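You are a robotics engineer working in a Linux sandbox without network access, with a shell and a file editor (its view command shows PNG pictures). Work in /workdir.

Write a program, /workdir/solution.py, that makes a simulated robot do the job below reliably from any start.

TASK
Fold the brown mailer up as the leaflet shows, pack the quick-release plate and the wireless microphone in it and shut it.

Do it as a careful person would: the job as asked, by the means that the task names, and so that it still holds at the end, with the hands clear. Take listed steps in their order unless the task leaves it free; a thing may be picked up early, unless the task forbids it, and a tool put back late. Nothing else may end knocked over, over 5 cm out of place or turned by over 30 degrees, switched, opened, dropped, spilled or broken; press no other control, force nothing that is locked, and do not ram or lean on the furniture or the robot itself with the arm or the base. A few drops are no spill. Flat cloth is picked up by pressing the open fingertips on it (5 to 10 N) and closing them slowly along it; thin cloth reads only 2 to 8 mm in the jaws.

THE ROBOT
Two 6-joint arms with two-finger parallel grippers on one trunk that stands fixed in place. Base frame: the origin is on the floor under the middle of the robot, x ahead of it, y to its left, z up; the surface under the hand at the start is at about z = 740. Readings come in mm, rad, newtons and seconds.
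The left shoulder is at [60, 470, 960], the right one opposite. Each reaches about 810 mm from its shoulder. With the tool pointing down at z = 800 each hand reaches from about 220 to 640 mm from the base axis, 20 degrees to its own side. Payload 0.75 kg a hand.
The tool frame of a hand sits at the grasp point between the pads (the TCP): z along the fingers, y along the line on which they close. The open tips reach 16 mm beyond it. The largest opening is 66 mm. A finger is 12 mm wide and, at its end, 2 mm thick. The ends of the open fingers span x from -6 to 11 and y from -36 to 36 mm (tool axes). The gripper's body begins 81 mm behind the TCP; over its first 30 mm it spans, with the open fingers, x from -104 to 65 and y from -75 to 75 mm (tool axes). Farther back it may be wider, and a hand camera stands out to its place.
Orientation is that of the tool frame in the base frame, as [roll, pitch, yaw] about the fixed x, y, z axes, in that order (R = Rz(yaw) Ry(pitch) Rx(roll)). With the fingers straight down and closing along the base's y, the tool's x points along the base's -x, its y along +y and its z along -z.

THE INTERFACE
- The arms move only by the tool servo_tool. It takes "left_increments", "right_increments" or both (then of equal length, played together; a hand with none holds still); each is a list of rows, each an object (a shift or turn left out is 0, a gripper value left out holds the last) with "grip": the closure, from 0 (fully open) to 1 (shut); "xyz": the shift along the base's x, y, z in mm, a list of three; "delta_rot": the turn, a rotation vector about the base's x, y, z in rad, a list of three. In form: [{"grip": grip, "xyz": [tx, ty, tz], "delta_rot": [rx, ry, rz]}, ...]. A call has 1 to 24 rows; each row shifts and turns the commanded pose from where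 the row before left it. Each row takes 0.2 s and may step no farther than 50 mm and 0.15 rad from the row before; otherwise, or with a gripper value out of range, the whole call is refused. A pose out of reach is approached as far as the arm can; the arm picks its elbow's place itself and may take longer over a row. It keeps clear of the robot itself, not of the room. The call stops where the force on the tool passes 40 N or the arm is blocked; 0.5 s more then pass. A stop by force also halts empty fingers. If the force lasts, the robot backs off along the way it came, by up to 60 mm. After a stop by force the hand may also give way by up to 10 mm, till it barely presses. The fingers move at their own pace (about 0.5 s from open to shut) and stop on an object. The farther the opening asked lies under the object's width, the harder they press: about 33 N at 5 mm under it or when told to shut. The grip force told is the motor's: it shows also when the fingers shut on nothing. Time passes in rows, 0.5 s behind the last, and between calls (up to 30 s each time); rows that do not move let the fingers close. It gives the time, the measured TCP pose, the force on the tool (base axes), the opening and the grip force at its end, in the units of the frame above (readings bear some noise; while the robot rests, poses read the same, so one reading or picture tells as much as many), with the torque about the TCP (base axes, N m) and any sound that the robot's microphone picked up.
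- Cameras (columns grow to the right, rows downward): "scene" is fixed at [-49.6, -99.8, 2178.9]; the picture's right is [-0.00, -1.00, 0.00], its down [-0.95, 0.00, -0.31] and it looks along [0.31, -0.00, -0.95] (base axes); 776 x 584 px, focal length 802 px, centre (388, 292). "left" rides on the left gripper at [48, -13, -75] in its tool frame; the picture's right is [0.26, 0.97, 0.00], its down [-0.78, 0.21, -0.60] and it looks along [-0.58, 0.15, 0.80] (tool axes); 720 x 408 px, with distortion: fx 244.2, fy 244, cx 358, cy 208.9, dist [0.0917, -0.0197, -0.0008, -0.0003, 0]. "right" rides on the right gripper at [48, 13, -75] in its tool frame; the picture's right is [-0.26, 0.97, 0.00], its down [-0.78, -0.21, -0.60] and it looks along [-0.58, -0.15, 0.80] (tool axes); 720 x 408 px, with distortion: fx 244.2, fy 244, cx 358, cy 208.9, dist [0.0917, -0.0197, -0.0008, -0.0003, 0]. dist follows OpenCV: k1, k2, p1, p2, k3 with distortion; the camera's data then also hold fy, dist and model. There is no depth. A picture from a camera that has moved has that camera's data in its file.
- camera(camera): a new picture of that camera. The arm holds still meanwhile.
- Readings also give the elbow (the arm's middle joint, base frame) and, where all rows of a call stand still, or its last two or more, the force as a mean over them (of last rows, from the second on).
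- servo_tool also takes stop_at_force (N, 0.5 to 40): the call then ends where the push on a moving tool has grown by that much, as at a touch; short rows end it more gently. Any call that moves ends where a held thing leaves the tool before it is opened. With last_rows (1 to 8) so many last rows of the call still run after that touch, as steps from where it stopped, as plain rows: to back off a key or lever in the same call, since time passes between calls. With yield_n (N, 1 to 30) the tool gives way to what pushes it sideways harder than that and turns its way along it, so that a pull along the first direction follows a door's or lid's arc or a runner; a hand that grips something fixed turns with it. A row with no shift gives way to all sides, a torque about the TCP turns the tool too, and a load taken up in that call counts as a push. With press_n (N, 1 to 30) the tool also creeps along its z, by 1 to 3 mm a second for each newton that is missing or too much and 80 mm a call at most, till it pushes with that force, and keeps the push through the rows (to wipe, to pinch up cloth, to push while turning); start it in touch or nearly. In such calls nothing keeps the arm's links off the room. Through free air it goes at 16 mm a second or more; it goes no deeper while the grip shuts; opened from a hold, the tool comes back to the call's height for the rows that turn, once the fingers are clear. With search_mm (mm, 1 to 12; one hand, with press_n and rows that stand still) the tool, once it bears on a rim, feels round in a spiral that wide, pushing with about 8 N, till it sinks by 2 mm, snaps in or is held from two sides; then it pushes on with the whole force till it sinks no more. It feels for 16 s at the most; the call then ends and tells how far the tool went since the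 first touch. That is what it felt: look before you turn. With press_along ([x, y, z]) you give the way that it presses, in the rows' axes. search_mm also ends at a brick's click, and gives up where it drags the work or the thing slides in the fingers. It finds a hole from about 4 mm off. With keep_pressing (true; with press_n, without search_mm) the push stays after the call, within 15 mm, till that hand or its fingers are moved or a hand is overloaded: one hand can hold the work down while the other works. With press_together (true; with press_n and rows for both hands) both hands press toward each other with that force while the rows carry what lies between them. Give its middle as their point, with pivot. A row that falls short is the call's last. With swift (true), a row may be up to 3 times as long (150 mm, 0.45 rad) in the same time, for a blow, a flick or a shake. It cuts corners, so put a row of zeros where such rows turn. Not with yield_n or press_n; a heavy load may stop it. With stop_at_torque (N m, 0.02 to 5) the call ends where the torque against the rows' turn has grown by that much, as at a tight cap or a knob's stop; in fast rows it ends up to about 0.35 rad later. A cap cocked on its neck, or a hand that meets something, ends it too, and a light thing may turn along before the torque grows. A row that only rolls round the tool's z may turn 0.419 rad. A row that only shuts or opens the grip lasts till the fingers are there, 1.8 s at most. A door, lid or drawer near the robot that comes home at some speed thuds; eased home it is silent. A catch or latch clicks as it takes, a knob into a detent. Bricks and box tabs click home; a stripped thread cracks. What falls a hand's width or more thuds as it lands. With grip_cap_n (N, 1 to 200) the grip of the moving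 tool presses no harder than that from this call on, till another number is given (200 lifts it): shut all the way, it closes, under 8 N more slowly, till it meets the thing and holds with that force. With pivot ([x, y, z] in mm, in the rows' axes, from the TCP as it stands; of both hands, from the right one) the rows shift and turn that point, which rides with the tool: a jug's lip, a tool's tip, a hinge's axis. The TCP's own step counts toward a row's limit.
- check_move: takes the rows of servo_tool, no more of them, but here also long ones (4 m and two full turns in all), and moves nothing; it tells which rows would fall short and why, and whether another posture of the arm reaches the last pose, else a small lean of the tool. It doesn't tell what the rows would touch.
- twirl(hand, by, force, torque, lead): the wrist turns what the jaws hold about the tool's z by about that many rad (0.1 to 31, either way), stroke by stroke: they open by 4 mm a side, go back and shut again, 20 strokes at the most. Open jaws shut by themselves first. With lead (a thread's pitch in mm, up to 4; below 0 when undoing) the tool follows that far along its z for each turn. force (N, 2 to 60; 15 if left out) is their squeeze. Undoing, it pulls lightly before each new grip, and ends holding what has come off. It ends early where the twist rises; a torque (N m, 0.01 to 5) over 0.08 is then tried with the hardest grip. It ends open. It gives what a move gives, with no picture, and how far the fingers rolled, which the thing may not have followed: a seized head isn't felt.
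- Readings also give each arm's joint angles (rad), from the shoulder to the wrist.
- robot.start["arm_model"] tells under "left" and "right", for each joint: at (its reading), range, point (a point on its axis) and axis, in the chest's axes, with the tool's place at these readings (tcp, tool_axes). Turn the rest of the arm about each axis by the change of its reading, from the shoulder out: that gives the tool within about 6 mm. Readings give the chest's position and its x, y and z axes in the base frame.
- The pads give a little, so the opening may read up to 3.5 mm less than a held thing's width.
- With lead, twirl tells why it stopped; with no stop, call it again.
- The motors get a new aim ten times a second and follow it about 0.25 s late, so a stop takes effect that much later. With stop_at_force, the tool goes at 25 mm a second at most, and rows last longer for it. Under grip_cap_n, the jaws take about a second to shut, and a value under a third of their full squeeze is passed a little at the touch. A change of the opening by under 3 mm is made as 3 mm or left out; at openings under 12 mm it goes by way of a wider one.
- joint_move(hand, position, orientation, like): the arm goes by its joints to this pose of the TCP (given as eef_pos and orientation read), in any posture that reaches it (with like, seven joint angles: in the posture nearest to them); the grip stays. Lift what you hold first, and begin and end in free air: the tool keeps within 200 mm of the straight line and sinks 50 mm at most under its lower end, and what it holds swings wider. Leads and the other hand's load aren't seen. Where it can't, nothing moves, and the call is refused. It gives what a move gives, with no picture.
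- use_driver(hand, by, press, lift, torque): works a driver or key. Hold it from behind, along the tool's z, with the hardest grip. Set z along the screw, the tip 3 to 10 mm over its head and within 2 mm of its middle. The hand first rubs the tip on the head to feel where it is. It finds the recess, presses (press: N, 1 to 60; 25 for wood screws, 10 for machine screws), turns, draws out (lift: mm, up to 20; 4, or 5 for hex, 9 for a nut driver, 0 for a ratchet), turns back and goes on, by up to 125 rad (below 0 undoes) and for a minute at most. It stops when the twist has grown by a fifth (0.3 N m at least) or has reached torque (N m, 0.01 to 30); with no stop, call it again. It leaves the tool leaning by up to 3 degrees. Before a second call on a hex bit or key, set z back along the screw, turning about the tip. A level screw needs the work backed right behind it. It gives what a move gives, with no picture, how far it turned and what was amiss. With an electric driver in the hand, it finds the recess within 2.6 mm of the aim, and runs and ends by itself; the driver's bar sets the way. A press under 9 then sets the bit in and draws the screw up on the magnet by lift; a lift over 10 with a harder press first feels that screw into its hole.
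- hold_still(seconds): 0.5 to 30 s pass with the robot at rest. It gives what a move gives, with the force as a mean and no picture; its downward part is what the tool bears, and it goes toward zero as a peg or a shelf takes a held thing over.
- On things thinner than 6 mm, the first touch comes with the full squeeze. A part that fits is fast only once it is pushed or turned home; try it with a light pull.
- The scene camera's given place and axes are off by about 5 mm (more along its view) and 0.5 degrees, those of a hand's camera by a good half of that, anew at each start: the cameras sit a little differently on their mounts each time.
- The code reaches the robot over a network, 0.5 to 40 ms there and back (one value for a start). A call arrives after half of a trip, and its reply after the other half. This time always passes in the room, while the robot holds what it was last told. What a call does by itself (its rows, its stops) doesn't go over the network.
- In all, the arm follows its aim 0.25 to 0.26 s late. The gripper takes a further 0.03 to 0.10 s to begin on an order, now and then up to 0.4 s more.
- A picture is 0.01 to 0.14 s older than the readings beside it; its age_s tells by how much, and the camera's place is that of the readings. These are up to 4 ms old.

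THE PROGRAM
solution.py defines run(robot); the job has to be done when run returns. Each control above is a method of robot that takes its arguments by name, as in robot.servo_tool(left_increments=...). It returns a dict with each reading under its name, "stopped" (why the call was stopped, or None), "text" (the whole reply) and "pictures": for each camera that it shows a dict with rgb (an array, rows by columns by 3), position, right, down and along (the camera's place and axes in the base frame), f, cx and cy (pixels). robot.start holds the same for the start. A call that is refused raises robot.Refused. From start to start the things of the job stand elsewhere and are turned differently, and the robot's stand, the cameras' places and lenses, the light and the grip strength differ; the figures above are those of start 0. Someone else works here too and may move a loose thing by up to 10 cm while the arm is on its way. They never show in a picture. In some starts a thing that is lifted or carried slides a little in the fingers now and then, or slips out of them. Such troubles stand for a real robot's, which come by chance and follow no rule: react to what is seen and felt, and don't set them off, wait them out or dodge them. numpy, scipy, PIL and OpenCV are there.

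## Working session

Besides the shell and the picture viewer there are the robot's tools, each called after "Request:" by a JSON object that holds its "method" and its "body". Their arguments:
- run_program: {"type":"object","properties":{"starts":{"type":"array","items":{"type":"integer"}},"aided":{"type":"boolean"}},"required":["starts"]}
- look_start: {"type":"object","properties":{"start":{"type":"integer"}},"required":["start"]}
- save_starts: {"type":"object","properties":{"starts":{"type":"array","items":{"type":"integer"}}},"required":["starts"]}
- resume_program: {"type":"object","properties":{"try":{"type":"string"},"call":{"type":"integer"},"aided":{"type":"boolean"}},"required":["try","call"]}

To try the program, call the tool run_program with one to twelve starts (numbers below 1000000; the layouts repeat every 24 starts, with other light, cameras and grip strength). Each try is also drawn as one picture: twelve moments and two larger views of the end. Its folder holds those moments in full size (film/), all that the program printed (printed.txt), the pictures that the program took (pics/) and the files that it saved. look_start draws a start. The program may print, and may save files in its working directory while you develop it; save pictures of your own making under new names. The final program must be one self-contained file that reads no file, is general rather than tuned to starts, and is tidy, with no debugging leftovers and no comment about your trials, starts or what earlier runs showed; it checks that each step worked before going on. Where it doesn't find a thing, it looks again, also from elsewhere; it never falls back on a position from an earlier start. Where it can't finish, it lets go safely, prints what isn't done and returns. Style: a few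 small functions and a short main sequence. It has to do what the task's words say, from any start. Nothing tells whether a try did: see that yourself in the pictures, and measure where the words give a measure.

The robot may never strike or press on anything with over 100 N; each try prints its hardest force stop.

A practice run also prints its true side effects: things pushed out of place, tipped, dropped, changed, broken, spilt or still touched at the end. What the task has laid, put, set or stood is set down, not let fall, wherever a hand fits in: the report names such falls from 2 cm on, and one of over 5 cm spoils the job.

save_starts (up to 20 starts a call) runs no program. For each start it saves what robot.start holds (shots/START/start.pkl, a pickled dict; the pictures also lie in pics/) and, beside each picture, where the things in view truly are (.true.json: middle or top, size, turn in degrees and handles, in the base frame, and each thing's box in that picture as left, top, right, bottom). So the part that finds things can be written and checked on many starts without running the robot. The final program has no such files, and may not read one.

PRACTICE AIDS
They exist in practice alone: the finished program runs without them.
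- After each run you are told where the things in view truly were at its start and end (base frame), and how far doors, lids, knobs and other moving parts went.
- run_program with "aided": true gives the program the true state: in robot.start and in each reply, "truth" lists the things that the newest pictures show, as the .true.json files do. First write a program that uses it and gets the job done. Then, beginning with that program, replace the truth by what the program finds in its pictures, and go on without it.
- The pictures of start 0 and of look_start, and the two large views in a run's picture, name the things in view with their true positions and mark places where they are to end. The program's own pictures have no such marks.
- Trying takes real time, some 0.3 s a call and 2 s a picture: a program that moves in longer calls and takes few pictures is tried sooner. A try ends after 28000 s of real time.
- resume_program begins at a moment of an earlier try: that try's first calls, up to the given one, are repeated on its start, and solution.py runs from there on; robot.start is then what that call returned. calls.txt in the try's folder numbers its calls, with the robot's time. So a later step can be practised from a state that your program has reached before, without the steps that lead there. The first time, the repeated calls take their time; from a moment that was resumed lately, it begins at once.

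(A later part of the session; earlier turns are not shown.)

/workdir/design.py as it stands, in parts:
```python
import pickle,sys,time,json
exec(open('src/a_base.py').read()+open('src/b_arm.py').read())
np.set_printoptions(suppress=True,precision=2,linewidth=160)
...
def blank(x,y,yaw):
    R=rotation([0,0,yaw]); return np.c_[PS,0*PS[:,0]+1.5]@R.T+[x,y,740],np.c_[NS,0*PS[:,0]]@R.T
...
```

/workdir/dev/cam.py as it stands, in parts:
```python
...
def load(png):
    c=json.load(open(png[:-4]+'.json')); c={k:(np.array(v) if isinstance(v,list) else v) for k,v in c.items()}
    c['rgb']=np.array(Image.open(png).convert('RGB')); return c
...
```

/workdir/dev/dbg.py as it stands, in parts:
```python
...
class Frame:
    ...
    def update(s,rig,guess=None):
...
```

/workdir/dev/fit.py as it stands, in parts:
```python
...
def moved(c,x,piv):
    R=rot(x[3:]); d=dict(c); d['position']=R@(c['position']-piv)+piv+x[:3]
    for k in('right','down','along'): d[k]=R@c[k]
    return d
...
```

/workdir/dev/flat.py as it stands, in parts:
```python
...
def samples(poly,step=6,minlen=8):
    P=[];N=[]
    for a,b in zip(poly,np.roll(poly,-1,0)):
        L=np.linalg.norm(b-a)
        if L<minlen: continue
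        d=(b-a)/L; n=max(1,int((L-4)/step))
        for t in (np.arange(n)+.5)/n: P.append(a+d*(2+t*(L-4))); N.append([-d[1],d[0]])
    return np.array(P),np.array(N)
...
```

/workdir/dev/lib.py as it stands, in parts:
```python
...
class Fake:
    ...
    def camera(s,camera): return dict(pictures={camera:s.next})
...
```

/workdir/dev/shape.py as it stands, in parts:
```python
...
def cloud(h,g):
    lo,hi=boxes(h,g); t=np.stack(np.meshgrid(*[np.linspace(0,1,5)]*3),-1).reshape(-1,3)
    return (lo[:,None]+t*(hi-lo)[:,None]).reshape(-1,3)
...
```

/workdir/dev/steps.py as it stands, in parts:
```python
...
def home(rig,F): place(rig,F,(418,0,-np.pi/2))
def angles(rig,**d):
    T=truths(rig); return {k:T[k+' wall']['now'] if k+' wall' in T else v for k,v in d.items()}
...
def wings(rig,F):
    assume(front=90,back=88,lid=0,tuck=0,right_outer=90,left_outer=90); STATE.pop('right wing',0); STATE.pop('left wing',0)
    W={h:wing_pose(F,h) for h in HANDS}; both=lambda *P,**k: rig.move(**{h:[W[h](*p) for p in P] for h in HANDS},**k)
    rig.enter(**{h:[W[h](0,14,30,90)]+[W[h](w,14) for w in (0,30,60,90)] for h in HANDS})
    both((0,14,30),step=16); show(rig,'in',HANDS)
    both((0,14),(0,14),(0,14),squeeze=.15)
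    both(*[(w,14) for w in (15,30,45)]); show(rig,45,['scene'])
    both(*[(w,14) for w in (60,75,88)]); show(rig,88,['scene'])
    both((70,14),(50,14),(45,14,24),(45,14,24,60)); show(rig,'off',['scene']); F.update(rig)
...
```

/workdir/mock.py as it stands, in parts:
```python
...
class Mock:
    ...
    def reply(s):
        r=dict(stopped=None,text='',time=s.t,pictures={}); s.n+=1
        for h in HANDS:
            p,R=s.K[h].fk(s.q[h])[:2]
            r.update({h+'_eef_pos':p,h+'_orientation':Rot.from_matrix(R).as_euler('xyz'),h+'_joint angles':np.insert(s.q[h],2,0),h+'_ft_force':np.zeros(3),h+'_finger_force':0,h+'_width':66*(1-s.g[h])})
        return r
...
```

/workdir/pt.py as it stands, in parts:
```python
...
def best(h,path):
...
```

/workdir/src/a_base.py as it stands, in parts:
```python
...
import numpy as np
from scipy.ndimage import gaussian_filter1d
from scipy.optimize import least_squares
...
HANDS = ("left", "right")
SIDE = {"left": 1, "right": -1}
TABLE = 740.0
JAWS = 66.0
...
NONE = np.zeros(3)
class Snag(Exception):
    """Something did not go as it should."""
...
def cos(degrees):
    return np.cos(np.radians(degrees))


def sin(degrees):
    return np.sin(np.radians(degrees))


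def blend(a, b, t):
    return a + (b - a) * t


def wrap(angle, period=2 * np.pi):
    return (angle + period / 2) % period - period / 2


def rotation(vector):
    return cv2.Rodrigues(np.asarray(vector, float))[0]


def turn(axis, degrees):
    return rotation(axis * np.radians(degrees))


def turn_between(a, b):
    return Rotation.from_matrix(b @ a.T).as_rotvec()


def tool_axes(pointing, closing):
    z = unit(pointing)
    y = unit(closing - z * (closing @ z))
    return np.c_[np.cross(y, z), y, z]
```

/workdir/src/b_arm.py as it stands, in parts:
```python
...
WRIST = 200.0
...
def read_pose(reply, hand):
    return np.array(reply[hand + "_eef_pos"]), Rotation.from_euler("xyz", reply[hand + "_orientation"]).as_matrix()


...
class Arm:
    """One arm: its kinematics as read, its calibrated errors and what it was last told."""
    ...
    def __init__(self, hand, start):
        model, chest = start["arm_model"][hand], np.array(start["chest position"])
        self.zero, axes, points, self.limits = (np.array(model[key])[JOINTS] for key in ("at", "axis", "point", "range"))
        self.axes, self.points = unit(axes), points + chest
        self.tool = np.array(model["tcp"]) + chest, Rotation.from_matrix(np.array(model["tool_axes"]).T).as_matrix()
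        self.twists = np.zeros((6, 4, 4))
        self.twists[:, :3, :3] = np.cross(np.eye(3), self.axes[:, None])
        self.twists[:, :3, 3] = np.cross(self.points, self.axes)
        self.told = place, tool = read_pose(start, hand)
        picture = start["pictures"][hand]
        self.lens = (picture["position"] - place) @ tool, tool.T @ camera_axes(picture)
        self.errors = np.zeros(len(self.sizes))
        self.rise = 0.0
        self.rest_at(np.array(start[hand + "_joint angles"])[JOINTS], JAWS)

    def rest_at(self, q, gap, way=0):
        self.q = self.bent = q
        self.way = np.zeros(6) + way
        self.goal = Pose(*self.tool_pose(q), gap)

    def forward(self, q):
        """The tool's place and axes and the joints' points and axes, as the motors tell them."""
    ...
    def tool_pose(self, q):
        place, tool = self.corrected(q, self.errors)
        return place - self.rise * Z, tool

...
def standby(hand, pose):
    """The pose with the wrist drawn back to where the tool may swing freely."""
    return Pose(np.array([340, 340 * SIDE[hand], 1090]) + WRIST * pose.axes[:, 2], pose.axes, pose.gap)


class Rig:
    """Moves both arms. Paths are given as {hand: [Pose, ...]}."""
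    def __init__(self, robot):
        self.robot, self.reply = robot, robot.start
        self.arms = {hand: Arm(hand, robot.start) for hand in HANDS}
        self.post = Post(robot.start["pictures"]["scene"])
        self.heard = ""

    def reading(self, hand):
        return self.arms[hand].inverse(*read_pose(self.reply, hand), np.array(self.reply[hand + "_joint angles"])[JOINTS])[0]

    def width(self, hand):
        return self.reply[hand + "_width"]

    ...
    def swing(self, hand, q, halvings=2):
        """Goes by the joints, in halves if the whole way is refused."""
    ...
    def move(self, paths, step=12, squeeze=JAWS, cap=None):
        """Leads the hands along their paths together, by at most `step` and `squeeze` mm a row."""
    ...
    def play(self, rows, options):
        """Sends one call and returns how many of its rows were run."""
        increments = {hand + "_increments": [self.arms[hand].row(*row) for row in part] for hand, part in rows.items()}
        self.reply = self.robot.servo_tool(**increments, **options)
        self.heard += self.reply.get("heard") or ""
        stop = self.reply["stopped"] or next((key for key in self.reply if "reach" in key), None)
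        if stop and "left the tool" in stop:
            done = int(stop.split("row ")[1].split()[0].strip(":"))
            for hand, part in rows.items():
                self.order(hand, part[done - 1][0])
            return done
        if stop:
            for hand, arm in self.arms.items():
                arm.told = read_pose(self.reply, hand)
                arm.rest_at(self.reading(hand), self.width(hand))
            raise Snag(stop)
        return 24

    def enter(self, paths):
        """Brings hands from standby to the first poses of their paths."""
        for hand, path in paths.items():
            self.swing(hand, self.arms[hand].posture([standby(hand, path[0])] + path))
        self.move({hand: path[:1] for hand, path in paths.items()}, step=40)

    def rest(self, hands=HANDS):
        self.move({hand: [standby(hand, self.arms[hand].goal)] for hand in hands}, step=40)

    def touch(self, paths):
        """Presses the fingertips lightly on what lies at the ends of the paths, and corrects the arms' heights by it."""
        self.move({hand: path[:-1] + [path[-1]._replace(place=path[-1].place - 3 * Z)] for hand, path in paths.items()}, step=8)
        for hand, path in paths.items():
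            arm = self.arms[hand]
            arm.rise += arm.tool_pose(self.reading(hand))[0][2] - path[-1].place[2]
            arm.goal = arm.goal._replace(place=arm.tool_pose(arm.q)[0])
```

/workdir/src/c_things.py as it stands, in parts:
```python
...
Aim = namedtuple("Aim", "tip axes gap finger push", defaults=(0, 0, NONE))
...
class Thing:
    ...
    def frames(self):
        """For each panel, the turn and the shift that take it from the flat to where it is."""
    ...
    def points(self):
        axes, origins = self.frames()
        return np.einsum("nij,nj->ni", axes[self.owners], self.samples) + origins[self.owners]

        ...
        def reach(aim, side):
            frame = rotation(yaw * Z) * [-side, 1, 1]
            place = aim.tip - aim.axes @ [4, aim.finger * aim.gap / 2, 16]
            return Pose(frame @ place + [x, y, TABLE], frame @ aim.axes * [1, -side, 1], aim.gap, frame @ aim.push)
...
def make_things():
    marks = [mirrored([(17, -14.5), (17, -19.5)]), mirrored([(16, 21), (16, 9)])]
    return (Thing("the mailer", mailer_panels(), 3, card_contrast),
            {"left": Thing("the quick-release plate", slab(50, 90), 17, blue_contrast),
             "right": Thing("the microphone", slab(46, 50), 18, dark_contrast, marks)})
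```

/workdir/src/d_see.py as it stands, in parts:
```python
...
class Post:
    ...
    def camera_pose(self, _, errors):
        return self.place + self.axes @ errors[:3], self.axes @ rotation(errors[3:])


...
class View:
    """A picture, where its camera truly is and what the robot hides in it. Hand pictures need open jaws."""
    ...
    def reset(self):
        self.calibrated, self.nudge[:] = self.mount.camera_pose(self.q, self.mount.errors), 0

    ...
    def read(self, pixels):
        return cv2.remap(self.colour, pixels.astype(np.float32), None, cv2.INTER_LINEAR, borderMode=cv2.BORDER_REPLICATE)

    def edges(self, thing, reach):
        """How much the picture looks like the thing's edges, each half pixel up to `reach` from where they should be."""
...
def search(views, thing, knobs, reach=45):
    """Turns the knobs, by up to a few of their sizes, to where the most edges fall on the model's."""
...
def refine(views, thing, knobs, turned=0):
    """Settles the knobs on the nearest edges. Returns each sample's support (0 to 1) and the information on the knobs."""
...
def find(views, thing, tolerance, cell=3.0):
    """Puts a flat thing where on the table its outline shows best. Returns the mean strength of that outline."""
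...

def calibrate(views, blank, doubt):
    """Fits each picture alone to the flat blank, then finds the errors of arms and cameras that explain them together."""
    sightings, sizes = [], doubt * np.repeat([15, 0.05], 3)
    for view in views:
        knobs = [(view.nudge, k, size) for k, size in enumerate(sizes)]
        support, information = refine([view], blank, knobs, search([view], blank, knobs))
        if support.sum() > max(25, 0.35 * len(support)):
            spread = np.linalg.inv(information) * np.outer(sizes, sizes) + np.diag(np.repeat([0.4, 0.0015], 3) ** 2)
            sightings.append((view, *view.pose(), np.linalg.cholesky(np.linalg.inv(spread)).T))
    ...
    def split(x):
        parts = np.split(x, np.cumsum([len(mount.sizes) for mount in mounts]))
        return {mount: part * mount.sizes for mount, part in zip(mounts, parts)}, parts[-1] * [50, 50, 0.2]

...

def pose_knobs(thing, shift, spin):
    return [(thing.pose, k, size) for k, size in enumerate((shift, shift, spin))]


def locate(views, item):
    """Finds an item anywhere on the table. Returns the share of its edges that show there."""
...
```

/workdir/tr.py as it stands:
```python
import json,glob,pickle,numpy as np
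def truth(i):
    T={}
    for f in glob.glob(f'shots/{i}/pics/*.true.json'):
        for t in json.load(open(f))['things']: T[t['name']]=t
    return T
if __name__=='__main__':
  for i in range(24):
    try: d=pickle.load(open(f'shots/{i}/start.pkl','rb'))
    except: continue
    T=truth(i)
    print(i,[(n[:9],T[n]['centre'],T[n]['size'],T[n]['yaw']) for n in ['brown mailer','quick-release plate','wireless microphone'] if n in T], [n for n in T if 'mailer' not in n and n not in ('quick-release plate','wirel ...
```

```bash
cd /workdir; python3 - <<'E'
s=open('src/b_arm.py').read()
s=s.replace('''        self.move({hand: [standby(hand, self.arms[hand].goal)] for hand in hands}, step=40)
''','''        ends = {hand: standby(hand, self.arms[hand].goal) for hand in HANDS if hand in hands}
        self.move({hand: [end, end._replace(gap=JAWS)] for hand, end in ends.items()}, step=40)
''')
s=s.replace('''    def width(self, hand):''','''    def offset(self, hand):
        """How far the tool stands from where it should be."""
        arm = self.arms[hand]
        return arm.tool_pose(self.reading(hand))[0] - arm.goal.place

    def width(self, hand):''')
s=s.replace('''            arm.rise += arm.tool_pose(self.reading(hand))[0][2] - path[-1].place[2]
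            arm.goal = arm.goal._replace(place=arm.tool_pose(arm.q)[0])
''','''            height = np.clip(self.offset(hand)[2] - 3, -4, 4)
            arm.rise += height
            arm.goal = arm.goal._replace(place=arm.goal.place - height * Z)
''').replace("        for hand, path in paths.items():\n            arm = self.arms[hand]\n            height","        for hand in paths:\n            arm = self.arms[hand]\n            height")
s=s.replace('''        self.heard = ""
''','''        self.heard, self.certainty = "", None
''')
open('src/b_arm.py','w').write(s)
s=open('src/d_see.py').read()
a=s.index('def calibrate'); b=s.index('def pose_knobs')
s=s[:a]+'''def sightings(views, blank, doubt):
    """Where each camera is by its own picture of the flat blank, and the weights of that finding."""
    sizes = doubt * np.repeat([15, 0.05], 3)
    for view in views:
        knobs = [(view.nudge, k, size) for k, size in enumerate(sizes)]
        support, information = refine([view], blank, knobs, search([view], blank, knobs))
        if support.sum() > max(25, 0.35 * len(support)):
            spread = np.linalg.inv(information) * np.outer(sizes, sizes) + np.diag(np.repeat([0.4, 0.0015], 3) ** 2)
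            yield view, *view.pose(), np.linalg.cholesky(np.linalg.inv(spread)).T


def calibrate(rig, views, blank):
    """Finds the errors of arms and cameras, and the blank's place, that explain all pictures together."""
    mounts = [*rig.arms.values(), rig.post]
    sizes = np.concatenate([mount.sizes for mount in mounts] + [(50, 50, 0.2)])
    cuts = np.cumsum([len(mount.sizes) for mount in mounts])
    x = before = np.concatenate([mount.errors for mount in mounts] + [NONE]) / sizes
    prior = block_diag(np.eye(cuts[-1]) if rig.certainty is None else rig.certainty, np.eye(3))

    def misfits(x):
        *errors, moved = np.split(x * sizes, cuts)
        back, centre = rotation(-moved[2] * Z), np.r_[blank.pose[:2], TABLE]
        yield prior @ (x - before)
        for view, place, axes, weight in found:
            p, r = view.mount.camera_pose(view.q, errors[mounts.index(view.mount)])
            miss = weight @ np.r_[back @ (p - centre - moved * [1, 1, 0]) + centre - place, turn_between(axes, back @ r)]
            yield miss * np.sqrt(np.log1p(miss @ miss / 24) / (miss @ miss / 24 + 1e-12))
    for doubt in (1, 0.3):
        found = list(sightings(views, blank, doubt))
        fit = least_squares(lambda x: np.concatenate(list(misfits(x))), x, method="lm", ftol=1e-4)
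        *errors, moved = np.split(fit.x * sizes, cuts)
        blank.pose += moved
        x = np.r_[fit.x[:-3], NONE]
        for mount, part in zip(mounts, errors):
            mount.errors = part
        for view in views:
            view.reset()
    for arm in rig.arms.values():
        arm.rest_at(arm.q, arm.goal.gap, arm.way)
    rig.certainty = np.linalg.cholesky(np.linalg.inv(np.linalg.inv(fit.jac.T @ fit.jac)[:-3, :-3])).T
    return [sighting[0] for sighting, miss in zip(found, fit.fun[len(x):].reshape(-1, 6)) if miss @ miss < 16]


'''+s[b:]
s+='''

def support(views, thing, name=None):
    """The evidence for the thing as it is believed to lie: edges that show count for it, missing ones against."""
    strength = np.concatenate([view.edges(thing, 2).strength for view in views]) * np.exp(-np.linspace(-1, 1, 9) ** 2 / 2)
    return np.sum(np.clip(strength.max(axis=1) / 0.16, 0, 1) - 0.4)


def scan(views, box, name, angles):
    """Sets one fold to the angle that the pictures support best."""
    scores = []
    for angle in angles:
        box.folds[name] = angle
        scores.append(support(views, box))
    box.folds[name] = angles[np.argmax(scores)]


def track(views, box, changed):
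    """Follows the mailer's place and folds. The changed folds are looked for over their whole range."""
    folds = [(box.folds, name, 3) for name in box.panels if name != "base" and "top" not in name]
    search(views, box, pose_knobs(box, 10, 0.04), 30)
    refine(views, box, pose_knobs(box, 5, 0.02) + folds)
    for name in changed:
        scan(views, box, name, np.arange(0, 121, 2.0))
    nudges = [(view.nudge, k, size) for view in views for k, size in enumerate(np.repeat([0.7, 0.002], 3))]
    weights = refine(views, box, pose_knobs(box, 5, 0.02) + folds + nudges)[0]
    return weights.sum() / (len(weights) + 10)
'''
open('src/d_see.py','w').write(s)
s=open('src/a_base.py').read()
s=s.replace("from scipy.ndimage","from scipy.linalg import block_diag\nfrom scipy.ndimage")
open('src/a_base.py','w').write(s)
E
cat > src/e_steps.py <<'E'


# ---------------------------------------------------------------- looking about

SURVEY = [(1.0, 0.1, 1.7, 0.0, 1.8, -0.4), (0.3, 0.0, 1.6, -0.3, 1.5, -1.6), (0.6, 0.3, 1.6, -0.5, 1.1, -0.8),
          (0.5, -0.3, 1.9, 0.4, 1.6, 0.1), (0.8, 0.0, 1.8, -0.3, 1.7, 0.6), (0.2, 0.5, 1.2, 0.4, 1.2, 1.6)]
CLOSE_UPS = SURVEY
LOOKS = SURVEY[:2]
STANDBY = (0.4, 0.0, 2.2, 0.0, 1.0, 0.4)


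def tour(rig, postures, hands=HANDS):
    """Pictures from each hand in each of the postures, and one from the fixed camera."""
    views = []
    for hand in hands:
        for q in postures:
            rig.swing(hand, np.array(q))
            views.append(View(rig, hand))
        rig.swing(hand, np.array(STANDBY))
    return views + [View(rig, "scene")]


def survey(rig, box, items):
    rig.rest()
    views = tour(rig, SURVEY)
    find(views, box, 12)
    calibrate(rig, views, box)
    for item in items.values():
        locate(views, item)


def look(rig, box, changed=None):
    """Brings the model of the mailer up to date. `changed` holds the folds that were worked on, at their likely angles."""
    box.folds.update(changed or {})
    track(tour(rig, LOOKS), box, changed or {})


# ---------------------------------------------------------------- moving things about

UPRIGHT = tool_axes(-Z, -X)
NEAR, FAR = np.array([320, 0, -np.pi / 2]), np.array([418, 0, -np.pi / 2])
TURNING_SPOT = np.array([390, 30])


def other(hand):
    return HANDS[hand == "left"]


def leaning(inward, nod=0):
    return turn(Y, inward) @ turn(X, nod) @ UPRIGHT


def backed(aim, distance):
    return aim._replace(tip=aim.tip - distance * aim.axes[:, 2])


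def grasp_axes(rig, hand, item):
    """Turns the item's frame to face away from the robot and returns the least leaning grasp within reach."""
    item.pose[2] = wrap(item.pose[2] + np.pi / 2, np.pi) - np.pi / 2
    for roll, nod in sorted(product(range(-15, 16, 3), range(-36, 37, 6)), key=lambda lean: 3 * abs(lean[0]) + abs(lean[1])):
        pose = item.paths(hand, Aim(5 * Z, leaning(roll, nod)))[hand][0]
        if np.linalg.norm(pose.place - WRIST * pose.axes[:, 2] - rig.arms[hand].points[1]) < 580:
            return roll, nod
    raise Snag(item.name + " is out of reach")


def peer(rig, hand, item, axes):
    """Looks at an item from both sides, and leaves the open hand over it."""
    views, ahead = [], -axes[:, 0] * [1, 1, 0]
    spots = [Aim(u * X + 35 * ahead + 120 * Z, axes, JAWS) for u in (55, 0, -55)]
    rig.enter(item.paths(hand, *spots, Aim(5 * Z, axes)))
    for spot in spots:
        rig.move(item.paths(hand, spot), step=30)
        views.append(View(rig, hand))
    knobs = pose_knobs(item, 8, 0.1)
    weights = refine(views, item, knobs, search(views, item, knobs, 30))[0]
    return weights.sum() / (len(weights) + 10)


def take(rig, hand, item, axes, v=0):
    def at(z, gap=JAWS):
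        return Aim((0, v, z), axes, gap)
    rig.move(item.paths(hand, at(45), at(5)), step=16)
    rig.move(item.paths(hand, at(5, 33), at(5, 33), at(5, 33), at(19, 33)))


def park(rig, hand, item):
    """Sets an item down beside the work, lined up for packing."""
    roll, nod = grasp_axes(rig, hand, item)
    peer(rig, hand, item, leaning(roll, nod))
    take(rig, hand, item, leaning(roll, nod))
    spot, axes = np.array([400, 430 * SIDE[hand], -np.pi / 2]), leaning(0, nod)
    carried = [item.paths(hand, Aim(19 * Z, axes, 33), pose=pose)[hand][0] for pose in ((400, item.pose[1], -np.pi / 2), spot)]
    rig.move({hand: carried}, step=20)
    item.pose[:] = spot
    rig.move(item.paths(hand, *(Aim(z * Z, axes, gap) for z, gap in ((5, 33), (5, 33), (5, JAWS), (5, JAWS), (70, JAWS)))))
    rig.rest(hand)


def drag(rig, box, goal, v):
    """Presses a fingertip on the blank to each side of a point on its middle line, and slides and turns it one stroke."""
    def middle(pose):
        return pose[:2] + rotation(pose[2] * Z)[:2, 1] * v

    def fingers(z, shifted, turned):
        return box.paths(HANDS, Aim((105, 0, z), leaning(6)),
                         pose=(*blend(start, end, shifted), goal[2] + spin * (turned - 0.5)))
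    strokes = np.ceil(abs(wrap(goal[2] - box.pose[2])) / 0.87 + 1e-6)
    spin = wrap(goal[2] - box.pose[2]) / strokes
    start, end = middle(box.pose), middle(goal) if strokes == 1 else TURNING_SPOT
    way = [fingers(3, *progress) for progress in [(0, 0)] + [(1.04, t) for t in np.linspace(0, 1.04, 5)]]
    rig.enter({hand: fingers(70, 0, 0)[hand] + way[-1][hand] for hand in HANDS})
    rig.touch({hand: fingers(25, 0, 0)[hand] + way[0][hand] for hand in HANDS})
    paths = {hand: [way[0][hand][0]._replace(push=-7 * Z)] for hand in HANDS}
    for hand, (a, b) in product(HANDS, zip(way, way[1:])):
        shift = b[hand][0].place - a[hand][0].place
        push = 4 * shift / max(10, np.linalg.norm(shift)) - 7 * Z
        paths[hand] += [a[hand][0]._replace(push=push), b[hand][0]._replace(push=push)]
    rig.move({hand: paths[hand] + way[-1][hand] + fingers(70, 1.04, 1.04)[hand] for hand in HANDS}, step=9)
    rig.rest()
    box.pose[2] += spin
    box.pose[:2] += end - middle(box.pose)
    look(rig, box)


def square(rig, box, goal, v):
    for _ in range(7):
        if np.all(np.abs([*(box.pose - goal)[:2], wrap(box.pose[2] - goal[2])]) < [7, 6, 0.035]):
            return
        drag(rig, box, goal, v)
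    raise Snag("the mailer does not slide into place")


# ---------------------------------------------------------------- walls and ears

def pry(rig, box, hinge, edge, v, angle):
    """Squeezes two opposite flat flaps by their edges, lifts them and bends them up."""
    def at(u, z, lean=2):
        return Aim((u, v, z), leaning(lean))

    def arc(angle, wider=0):
        radius = edge - hinge - 8 + wider
        return at(hinge + radius * cos(angle), 1.5 + radius * sin(angle), 2 + 0.4 * angle)
    rig.enter(box.paths(HANDS, at(edge + 25, 90), arc(angle)))
    rig.touch(box.paths(HANDS, at(edge + 12, 25), at(edge + 10, 0)))
    rig.move(box.paths(HANDS, at(edge + 10, -1), at(edge - 4, -0.5)), step=4)
    rig.move(box.paths(HANDS, *map(arc, np.linspace(6, angle, 8))), step=8)
    rig.move(box.paths(HANDS, arc(0.6 * angle, 12), arc(0.3 * angle, 30), at(edge + 35, 40), at(edge + 35, 100)))
    rig.rest()


def pry_ears(rig, box, wall):
    pry(rig, box, 95, 151.5, 88 * WALLS[wall], 92)
    look(rig, box, {f"{hand} {wall} ear": 46 for hand in HANDS})


WALLS = {"front": -1, "back": 1}


def on_ear(wall, wall_angle, ear_angle, up, along):
    """A point on the right ear of a wall, and the directions up the wall, along the ear and out of its face."""
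    side = WALLS[wall]
    upward, inward = cos(wall_angle) * side * Y + sin(wall_angle) * Z, cos(wall_angle) * Z - sin(wall_angle) * side * Y
    lengthwise, face = cos(ear_angle) * X + sin(ear_angle) * inward, sin(ear_angle) * X - cos(ear_angle) * inward
    return np.array([95, 61.5 * side, 1.5]) + up * upward + along * lengthwise, upward, lengthwise, face


def roll_wall(rig, box, wall):
    """Pinches both raised ears and rolls their wall far enough over for it to stay up."""
    def pinch(angle, ear, press=0, gap=0):
        tip, upward, lengthwise, face = on_ear(wall, angle, ear, 26, 20)
        return Aim(tip, tool_axes(-cos(30) * lengthwise - sin(30) * upward, -WALLS[wall] * face), gap, 0, -press * Z)
    first = pinch(22, 42)
    near, around = (first._replace(tip=on_ear(wall, 0, ear, 26, 20)[0], gap=34) for ear in (48, 52))
    over = [pinch(angle, ear, 3) for angle, ear in ((35, 34), (48, 24), (60, 15), (75, 7.5), (90, 0), (105, -5), (120, -10), (130, -14), (140, -17))]
    back = [pinch(angle, ear, 2) for angle, ear in ((125, -12), (110, -6), (95, 0), (80, 0), (68, 0))]
    rig.enter(box.paths(HANDS, backed(near, 90), first, *over))
    rig.move(box.paths(HANDS, backed(near, 45), around))
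    rig.move(box.paths(HANDS, first, first, first), squeeze=10)
    rig.move(box.paths(HANDS, *over))
    rig.move(box.paths(HANDS, *back, pinch(68, 0, gap=30), backed(pinch(68, 0, gap=30), 70)))
    rig.rest()
    look(rig, box, {wall: 66, **{f"{hand} {wall} ear": 0 for hand in HANDS}})


def on_floor(u, z, press=0):
    return Aim((u, 0, z), turn(Y, 18) @ tool_axes(-Z, Y), JAWS, 0, -press * Z)


def hold_floor(rig, box, hand, u):
    rig.enter(box.paths(hand, on_floor(u, 110), on_floor(u, 3)))
    rig.move(box.paths(hand, on_floor(u, 20), on_floor(u, 3), on_floor(u, 3, 18)), step=16)


def free_floor(rig, box, hand, u):
    rig.move(box.paths(hand, on_floor(u, 3), on_floor(u, 130)), step=25)
    rig.rest(hand)


def fold_ears(rig, box, hand):
    """Pushes the two ears of one side in, well past square, while the other hand holds the floor down."""
    def at(wall, angle, push=0, along=44, up=28, off=8):
        tip, _, _, face = on_ear(wall, box.folds[wall], angle, up, along)
        heading = np.interp(angle, (20, 110, 150), (12, -18, -18) if wall == "back" else (-12, 0, 12))
        behind = cos(heading) * X + sin(heading) * Y + 1.1 * Z
        return Aim(tip + off * face, tool_axes(-behind, np.cross(Z, behind)), 0, 0, -push * face)
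    hold_floor(rig, box, other(hand), -8)
    rig.enter(box.paths(hand, at("front", 0, along=90, up=70, off=20), *(at(wall, angle) for wall in WALLS for angle in (0, 170))))
    approaches = {"front": [at("front", 0, along=70, up=40, off=20)],
                  "back": [at("back", 0, along=110, up=50, off=-40), at("back", 0, along=100, up=35, off=20)]}
    for wall, approach in approaches.items():
        rig.move(box.paths(hand, *approach, at(wall, 0, off=20)), step=25)
        rig.move(box.paths(hand, *(at(wall, angle, 2.5, up=np.interp(angle, (90, 150), (28, 10))) for angle in range(10, 171, 20))))
        rig.move(box.paths(hand, *(at(wall, angle, up=10) for angle in (145, 120, 100, 80)),
                           at(wall, 76, up=14, off=20), at(wall, 72, off=45)), step=16)
    rig.move(box.paths(hand, at("back", 70, off=60), at("back", 70, up=90, off=120)), step=25)
    rig.rest(hand)
    free_floor(rig, box, other(hand), -8)
    look(rig, box, {f"{hand} {wall} ear": 85 for wall in WALLS})


def pry_inner_walls(rig, box):
    pry(rig, box, 168, 228, 0, 60)
    look(rig, box, {hand + " inner": 21 for hand in HANDS})


# ---------------------------------------------------------------- side walls

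def on_side(u, z, lean, gap=0, push=0, way=270, v=-3):
    """The outer fingertip at the right side wall, pushing along a direction in the plane of u and z."""
    axes = leaning(lean, np.interp(lean, (0, 12, 25, 45), (26, 23, 8, 0)))
    return Aim((u, v, z), axes, gap, 1, push * (cos(way) * X + sin(way) * Z))


def on_rim(z, gap=0, press=0, lean=-3):
    return Aim((95, -6, z), leaning(lean, 26), gap, 0, -press * Z)


def raise_side(rig, box, hand):
    """Gets a fingertip under the lifted inner wall and pushes the whole side upright."""
    def under(outer, inner, along, push=0, off=3):
        slope = outer + inner
        u = 98.2 + 69.8 * cos(outer) + along * cos(slope) + off * sin(slope)
        z = 1.5 + 69.8 * sin(outer) + along * sin(slope) - off * cos(slope)
        return on_side(u, z, 45, 0, push, slope + 90, -6)
    up = [under(*stage) for stage in ((0, 35, 42, 1), (10, 48, 40, 3), (25, 50, 38, 3), (45, 50, 36, 3), (65, 52, 34, 3), (80, 54, 33, 4), (90, 55, 32, 6))]
    rig.enter(box.paths(hand, under(0, 40, 110, off=30), under(0, 27, 60, off=20), *up, on_side(67, 45, 0), on_rim(15)))
    rig.move(box.paths(hand, under(0, 27, 80, off=22), under(0, 27, 55, off=14), under(0, 27, 48, off=10)), step=16)
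    rig.move(box.paths(hand, *up), step=8)


def on_ears(u, z, gap, press=0):
    axes = tool_axes(-cos(24) * X - sin(24) * Z, -Y)
    return Aim(np.array([u, 2, z]) - axes @ [10, 0, -21], axes, gap, 0, -press * Z)


def clamp_ears(rig, box, hand):
    """Presses the ears of one side down with the open jaws, which stands the front and back walls up."""
    rig.enter(box.paths(hand, on_ears(130, 120, JAWS), on_ears(100, 66, JAWS), on_ears(96, 52, 0)))
    rig.move(box.paths(hand, on_ears(100, 80, JAWS), on_ears(100, 66, JAWS), on_ears(100, 65, JAWS, 8)))
    rig.move(box.paths(hand, on_ears(98, 61, 40, 10), on_ears(96, 55, 14, 12), on_ears(96, 54, 8, 12)), squeeze=5.3)


def free_ears(rig, box, hand):
    rig.move(box.paths(hand, on_ears(96, 56, 8), on_ears(100, 85, 8), on_ears(130, 130, 8)), step=16)
    rig.rest(hand)


def lock_side(rig, box, hand):
    """Straddles the raised side, rolls its inner wall over and down, pinches it and draws its tabs into their slots."""
    def go(*stages, **pace):
        rig.move(box.paths(hand, *(on_side(*stage) for stage in stages)), **pace)
    go((84, 88, 30, 0, 3, 205), (91, 79, 15, 0, 4, 205), (91, 79, 15, 44, 4, 205), step=6, squeeze=4)
    go((88, 77, 15, 44, 14, 220), (84, 73, 12, 44, 22, 228), step=2.5)
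    go((80, 68, 8, 44, 18, 232), (72, 58, 4, 40, 11, 245), (67, 45, 0, 36, 7, 260), (68, 32, 0, 34, 4), (69, 21, 0, 33, 2), step=5)
    rig.heard = ""
    rig.move(box.paths(hand, on_side(80, 20, 0, 21), on_rim(20, 10), on_rim(20), on_rim(20), on_rim(20)), step=5, squeeze=4)
    rig.move(box.paths(hand, on_rim(19, 0, 8), *(on_rim(z, 0, 12) for z in (18, 17, 14, 11))), cap=8)
    rig.move(box.paths(hand, *[on_rim(14, 0, 10, 0)] * 3), cap=200)
    return "click" in rig.heard


def roll_sides(rig, box):
    hold_floor(rig, box, "left", 15)
    raise_side(rig, box, "right")
    free_floor(rig, box, "left", 15)
    clamp_ears(rig, box, "left")
    lock_side(rig, box, "right")
    free_ears(rig, box, "left")
    raise_side(rig, box, "left")
    box.pose[:2] += rig.offset("right")[:2] * [0, 1]
    lock_side(rig, box, "left")
    rig.move(box.paths(HANDS, on_rim(14, lean=0), on_rim(14, 33, lean=0), on_rim(100, 33, lean=0)), step=20, squeeze=8)
    rig.rest()
    box.folds.update(front=90, back=88)
    for hand in HANDS:
        box.folds.update({hand + " front ear": 90, hand + " back ear": 90, hand + " outer": 90, hand + " top": 80, hand + " inner": 100})
    look(rig, box)


# ---------------------------------------------------------------- packing and shutting

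def pack(rig, box, hand, item):
    axes, width = leaning(0, 4) @ turn(Z, 180), 2 * item.samples[:, 0].max()

    def at(u, z, gap=33):
        return Aim((u, -4, z), axes, gap)
    peer(rig, hand, item, axes)
    take(rig, hand, item, axes, -4)
    rig.move(box.paths(hand, at(270, 20), at(190, 95), at(34, 95)), step=30)
    rig.move(box.paths(hand, at(34, 30), at(34, 8), at(34, 8)))
    rig.move(box.paths(hand, at(34, 8, width + 5), at(34, 8, width + 5), at(34, 100, width + 5), at(200, 130, width + 5)), step=20)
    rig.rest(hand)


def upward(angle):
    """The direction along a lid that leans this far forward from upright."""
    return cos(angle) * Z - sin(angle) * Y


def fold_tuck(rig, box, hand="right"):
    """Pinches the tuck flap from the side and bends it forward past square."""
    lean = 90 - box.folds["back"] - box.folds["lid"]

    def pinch(angle, gap=0, press=0):
        lid = 3 if press else -1
        tip = np.array([35, 62.5, 64.5]) + 119.8 * upward(lid) + 22 * upward(lid + angle)
        return Aim(tip, tool_axes(-cos(62) * upward(lid + angle) - sin(62) * X, -upward(lid + angle + 90)), gap, 0, -press * Z)
    over = [pinch(angle, press=4) for angle in (15, 30, 45, 60, 75, 90, 102, 112)]
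    rig.enter(box.paths(hand, backed(pinch(0, 30), 90), pinch(0), *over))
    rig.move(box.paths(hand, pinch(0, 30)), step=16)
    rig.move(box.paths(hand, *[pinch(0)] * 3), squeeze=10)
    rig.move(box.paths(hand, *over))
    rig.move(box.paths(hand, pinch(90), pinch(70), pinch(58), pinch(54, 24), backed(pinch(54, 24), 80)))
    rig.rest(hand)
    look(rig, box, {"tuck": 53})


def fold_wings(rig, box):
    """Pinches both lid wings and bends them forward."""
    def pinch(angle, gap=0):
        along, face = cos(angle) * X + sin(angle) * upward(88), cos(angle) * upward(88) - sin(angle) * X
        return Aim(np.array([87.2, 63, 64.5]) + 78 * upward(-2) + 14 * along, tool_axes(-along, face), gap)
    over = [pinch(angle) for angle in (15, 30, 45, 60, 75, 88)]
    rig.enter(box.paths(HANDS, backed(pinch(0, 30), 90), pinch(0), *over))
    rig.move(box.paths(HANDS, pinch(0, 30)), step=16)
    rig.move(box.paths(HANDS, *[pinch(0)] * 3), squeeze=10)
    rig.move(box.paths(HANDS, *over))
    rig.move(box.paths(HANDS, pinch(70), pinch(50), pinch(45, 24), backed(pinch(45, 24), 60)))
    rig.rest()
    look(rig, box, {hand + " wing": 42 for hand in HANDS})


def lower_lid(rig, box):
    """Straddles the lid's edges, pushes the wings in and leads them into the box, drawing the box nearer meanwhile."""
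    def astride(lid, u, ahead, gap, slant, down=0, fore=0):
        front = upward(lid + 90)
        tip = np.array([87.2 + u, 62, 64.5]) + 85 * upward(lid) + ahead * front
        return Aim(tip, tool_axes(sin(slant) * front - cos(slant) * X, cos(slant) * front + sin(slant) * X), gap, 1, fore * front - down * upward(lid))

    def go(*stages, **pace):
        rig.move(box.paths(HANDS, *(astride(*stage) for stage in stages)), **pace)
    rig.enter(box.paths(HANDS, astride(0, 110, 50, 38, 0), astride(0, -8, 29, 33, 12), astride(60, -7, 28, 33, 22)))
    go((0, 75, 14, 38, 5), (0, 36, 16, 38, 8), step=20)
    go((0, 24, 22, 38, 8), (0, 12, 28, 36, 10), (0, 0, 30, 35, 10), (0, -8, 29, 33, 12, 3), step=6, squeeze=4)
    go((10, -8, 29, 33, 14, 7, 3), (25, -8, 29, 33, 17, 6, 4), step=6)
    start = box.pose[0]
    for share, stage in ((0.3, (40, -8, 29, 33, 20, 2, 4)), (0.6, (50, -8, 29, 33, 20, 1, 4)), (1, (60, -7, 28, 33, 22, 0, 4))):
        box.pose[0] = blend(start, 365, share)
        go(stage, step=6)
    go((60, 5, 27, 33, 24, 0, 4), step=4)
    go((60, 30, 22, 33, 24), (50, 70, 10, 33, 24))
    rig.rest()
    box.pose[0] -= 10
    box.folds.update({hand + " wing": 86 for hand in HANDS})
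    look(rig, box, {"lid": 34})


def shut_lid(rig, box):
    """With the left hand behind the box, leads the tuck flap in behind the front wall and presses the lid home."""
    def stop(off, u=0, push=0):
        return Aim((u, 69 + off, 38 + u / 2), turn(Y, 52) @ tool_axes(-Z, X) @ turn(Y, -20), 36, 0, -push * Y)

    def on_tuck(lid, tuck, push=0, down=0, off=0, along=36):
        tip = np.array([0, 62, 64.5]) + 119.8 * upward(lid) + along * upward(lid + tuck) + (2 + off) * upward(lid + tuck - 90)
        return Aim(tip, turn(X, 40) @ tool_axes(-Z, Y), 42, -1, push * upward(lid + tuck + 90) + down * upward(lid + tuck))

    def on_lid(lid, press=0, off=0):
        return Aim(np.array([0, 62, 66 + off]) + 98 * upward(lid), turn(X, 30) @ tool_axes(-Z, Y), 0, 0, -press * Z)

    def both(left, right):
        return {**box.paths("left", *left), **box.paths("right", *right)}
    lid, tuck = box.folds["lid"], box.folds["tuck"]
    rig.enter(both([stop(25, 130), stop(0)], [on_tuck(lid, tuck, off=50), on_tuck(lid, tuck), on_tuck(60, 112)]))
    rig.move(both([stop(15), stop(0)], [on_tuck(lid, tuck, off=20), on_tuck(lid, tuck, off=8)]), step=16)
    rig.move(both([stop(0, push=push) for push in (0, 0, 1, 2)],
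                  [on_tuck(lid, tuck), on_tuck(44, 75, 2), on_tuck(50, 95, 4), on_tuck(56, 112, 5, 1)]), step=5)
    rig.move(both([stop(0, push=2)] * 3, [on_tuck(62, 112, 5, 3), on_tuck(69, 109, 5, 5, along=34), on_tuck(73, 105, 3, 6, along=30)]), step=4)
    rig.move(both([stop(0), stop(25)], [backed(on_tuck(73, 105, along=30), distance) for distance in (12, 60)]), step=8)
    rig.move(both([stop(25, 130)], [on_lid(60, off=30)]), step=20)
    rig.rest("left")
    rig.move(box.paths("right", on_lid(68), on_lid(80, 10), on_lid(90, 14), on_lid(91, 18)), step=5)
    rig.move(box.paths("right", on_lid(90), on_lid(90, off=80)), step=10)
    rig.rest("right")
    box.folds["tuck"] = 89
    look(rig, box, {"lid": 91})
E
cat > src/f_main.py <<'E'


def plan(rig, box, items):
    return [("survey", lambda: survey(rig, box, items)),
            ("parkL", lambda: park(rig, "left", items["left"])),
            ("parkR", lambda: park(rig, "right", items["right"])),
            ("near", lambda: square(rig, box, NEAR, 55)),
            ("calib", lambda: calibrate(rig, tour(rig, CLOSE_UPS), box)),
            ("pryB", lambda: pry_ears(rig, box, "back")),
            ("back", lambda: roll_wall(rig, box, "back")),
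            ("far", lambda: square(rig, box, FAR, -25)),
            ("pryF", lambda: pry_ears(rig, box, "front")),
            ("front", lambda: roll_wall(rig, box, "front")),
            ("earsR", lambda: fold_ears(rig, box, "right")),
            ("earsL", lambda: fold_ears(rig, box, "left")),
            ("inner", lambda: pry_inner_walls(rig, box)),
            ("sides", lambda: roll_sides(rig, box)),
            ("packL", lambda: pack(rig, box, "left", items["left"])),
            ("packR", lambda: pack(rig, box, "right", items["right"])),
            ("tuck", lambda: fold_tuck(rig, box)),
            ("wings", lambda: fold_wings(rig, box)),
            ("lower", lambda: lower_lid(rig, box)),
            ("shut", lambda: shut_lid(rig, box))]
E
```

```text
(no output)
```

```bash
cd /workdir; cat > mock2.py <<'E'
"""kinematic dry run: python3 mock2.py [layout]"""
import pickle,sys,glob,time
exec(''.join(open(f).read() for f in sorted(glob.glob('/workdir/src/[a-f]_*.py'))))
sys.path.insert(0,'dev'); import shape
from tr import truth
np.set_printoptions(suppress=True,precision=1,linewidth=170)
N=int(sys.argv[1]) if len(sys.argv)>1 else 13; low={}; WORK=[]
class Mock:
    class Refused(Exception): pass
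    def __init__(s): s.start=pickle.load(open(f'shots/{N}/start.pkl','rb')); s.t=0; s.n=0; s.pics=0
    def reply(s):
        r=dict(stopped=None,text='',time=s.t,heard='click'); s.n+=1
        for h,a in rig.arms.items():
            p,R=a.forward(a.q)[:2]; r.update({h+'_eef_pos':p,h+'_orientation':Rotation.from_matrix(R).as_euler('xyz'),h+'_joint angles':np.insert(a.q,2,0),h+'_ft_force':NONE,h+'_finger_force':0,h+'_width':max(a.goal.gap,3)})
        return r
    def joint_move(s,hand,position,orientation,like):
        a=rig.arms[hand]; s.t+=1.5
        for t in np.linspace(0,1,14): check({hand:(blend(a.q,np.delete(like,2),t),a.goal.gap)},False)
        return s.reply()
    def servo_tool(s,**k):
        n=max(len(v) for m,v in k.items() if 'incr' in m); s.t+=.5+.2*n
        for i in range(n): check({h:Q[h].pop(0) for h in HANDS if h+'_increments' in k},True)
        return s.reply()
Q={h:[] for h in HANDS}; _cmd=Arm.command
def command(a,pose):
    r=_cmd(a,pose); h=[k for k in HANDS if rig.arms[k] is a][0]; Q[h].append((a.q,pose.gap)); e=np.linalg.norm(a.tool_pose(a.q)[0]-pose.place)
    if e>1: note('IK'+h[0],-e,'')
    if pose.place[2]<900 and np.any(pose.push): WORK.append(a.q)
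    return r
Arm.command=command
def note(k,v,tag):
    if v<low.get(k,(999,))[0]: low[k]=(v,tag)
def grid(n):
    o=np.array(box.panels[n].outline,float); e=np.concatenate([np.linspace(a,b,5) for a,b in zip(o,np.roll(o,1,0))]); c=o.mean(0); e=np.concatenate([c+(e-c)*k for k in(1,.5)]); return np.c_[e,0*e[:,0]]
def check(now,servo):
    S={h:now.get(h,(a.q,a.goal.gap)) for h,a in rig.arms.items()}; P={h:rig.arms[h].forward(S[h][0])[:2] for h in HANDS}; G={h:1-S[h][1]/66 for h in HANDS}
    C={h:shape.cloud(h,G[h])@P[h][1].T+P[h][0] for h in HANDS}
    if np.linalg.norm(P['left'][0]-P['right'][0])<330:
        d,i,n,h=min((*shape.who(h,G[h],*P[h],C[o][::2]),h) for h,o in(HANDS,HANDS[::-1])); note('hands',d,f'{h[0]}.{n}/{shape.NAMES[2*i//125]}')
    ax,org=box.frames(); names=list(box.panels)
    for h in now:
        c=C[h]; q=S[h][0]; k=h[0]; note('plat'+k,np.maximum(c[:,0]-176,c[:,2]-838).min(),''); note('low'+k,c[1000:,2].min()-740,'')
        lim=rig.arms[h].limits; j=np.minimum(q-lim[:,0],lim[:,1]-q); note('lim'+k,j.min()*100,f'J{j.argmin()+1}'); note('elb'+k,q[2]*35,'')
        if servo: note('J5'+k,abs(q[4])*60,'')
        foot=np.interp(c[:,1],[-249,-130,-45],[505,600,645]); d=np.maximum.reduce([(foot+(c[:,2]-740)/1.37-c[:,0])*.8,c[:,1]+45,c[:,2]-1005]); note('leaf'+k,d.min(),shape.NAMES[d.argmin()//125])
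        for n in names:
            if n in WATCH or not servo:
                i=names.index(n); X_=GR[n]@ax[i].T+org[i]
                if X_[:,2].max()>760 and np.linalg.norm(X_.mean(0)-P[h][0])<330: d,_,w=shape.who(h,G[h],*P[h],X_,body=servo and WATCH[n]); note(k+':'+n+('' if servo else '(swing)'),d+5,w)
class V:
    def __init__(s,rig,c): rig.robot.pics+=1
View=V; T=truth(N); box,items=make_things(); GR={n:grid(n) for n in box.panels}; WATCH={}
def find(v,t,tol): t.pose[:]=*T['brown mailer']['centre'][:2],np.radians(T['brown mailer']['yaw'])
def locate(v,t):
    n=t.name[4:].replace('micro','wireless micro'); t.pose[:]=(*T[n]['centre'][:2],np.radians(T[n]['yaw'])); return 1
calibrate=lambda *a: [None]*20
def track(*a): return 1
search=lambda *a: 0
refine=lambda *a: (np.ones(100),0)
rig=Rig(Mock())
if __name__=='__main__':
    only=sys.argv[2:] 
    for name,f in plan(rig,box,items):
        ups=['back','lid','tuck','left wing','right wing','front']
        WATCH={n:False for n in ups if name in('far','pryF','front','inner','packL','packR')}|{n:True for n in ups if name in('earsR','earsL','sides','tuck','wings')}
        if name=='front': WATCH.pop('front')
        if name.startswith('ears') or name=='sides': WATCH.update({n:False for n in ups[1:5]})
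        f(); w=' '.join(f"{k}({t})={v-5*(':' in k):.0f}".replace('()','') for k,(v,t) in low.items() if v<15); low.clear()
        if w: print(name,w)
        if only and name==only[0]: break
    print('time',round(rig.robot.t),'calls',rig.robot.n,'pics',rig.robot.pics); np.save('v/work.npy',WORK)
E
time python3 mock2.py 13
```

```text
back lowl=0 lowr=0
far l:back(a3)=-10 l:lid(a3)=-3 l:left wing(dummy)=-20 r:back(b3)=-10 r:lid(b3)=-3 r:right wing(dummy)=-20
front platl=4 lowl=-6 platr=4 lowr=-6
earsR lowr=11 leafr(dummy)=-42 r:right wing(rail)=-2
earsL lowl=11 l:left wing(rail)=-2
sides lowl=10 l:front(cam)=-2 lowr=10 r:front(cam)=-2
packL liml(J6)=0
packR limr(J6)=0
wings l:front(cam)=6 r:front(cam)=6
lower leafr(rail)=15
shut lowl=12 liml(J2)=12 platr=9
time 603 calls 315 pics 108
real	0m18.295s
user	0m17.113s
sys	0m0.713s
```

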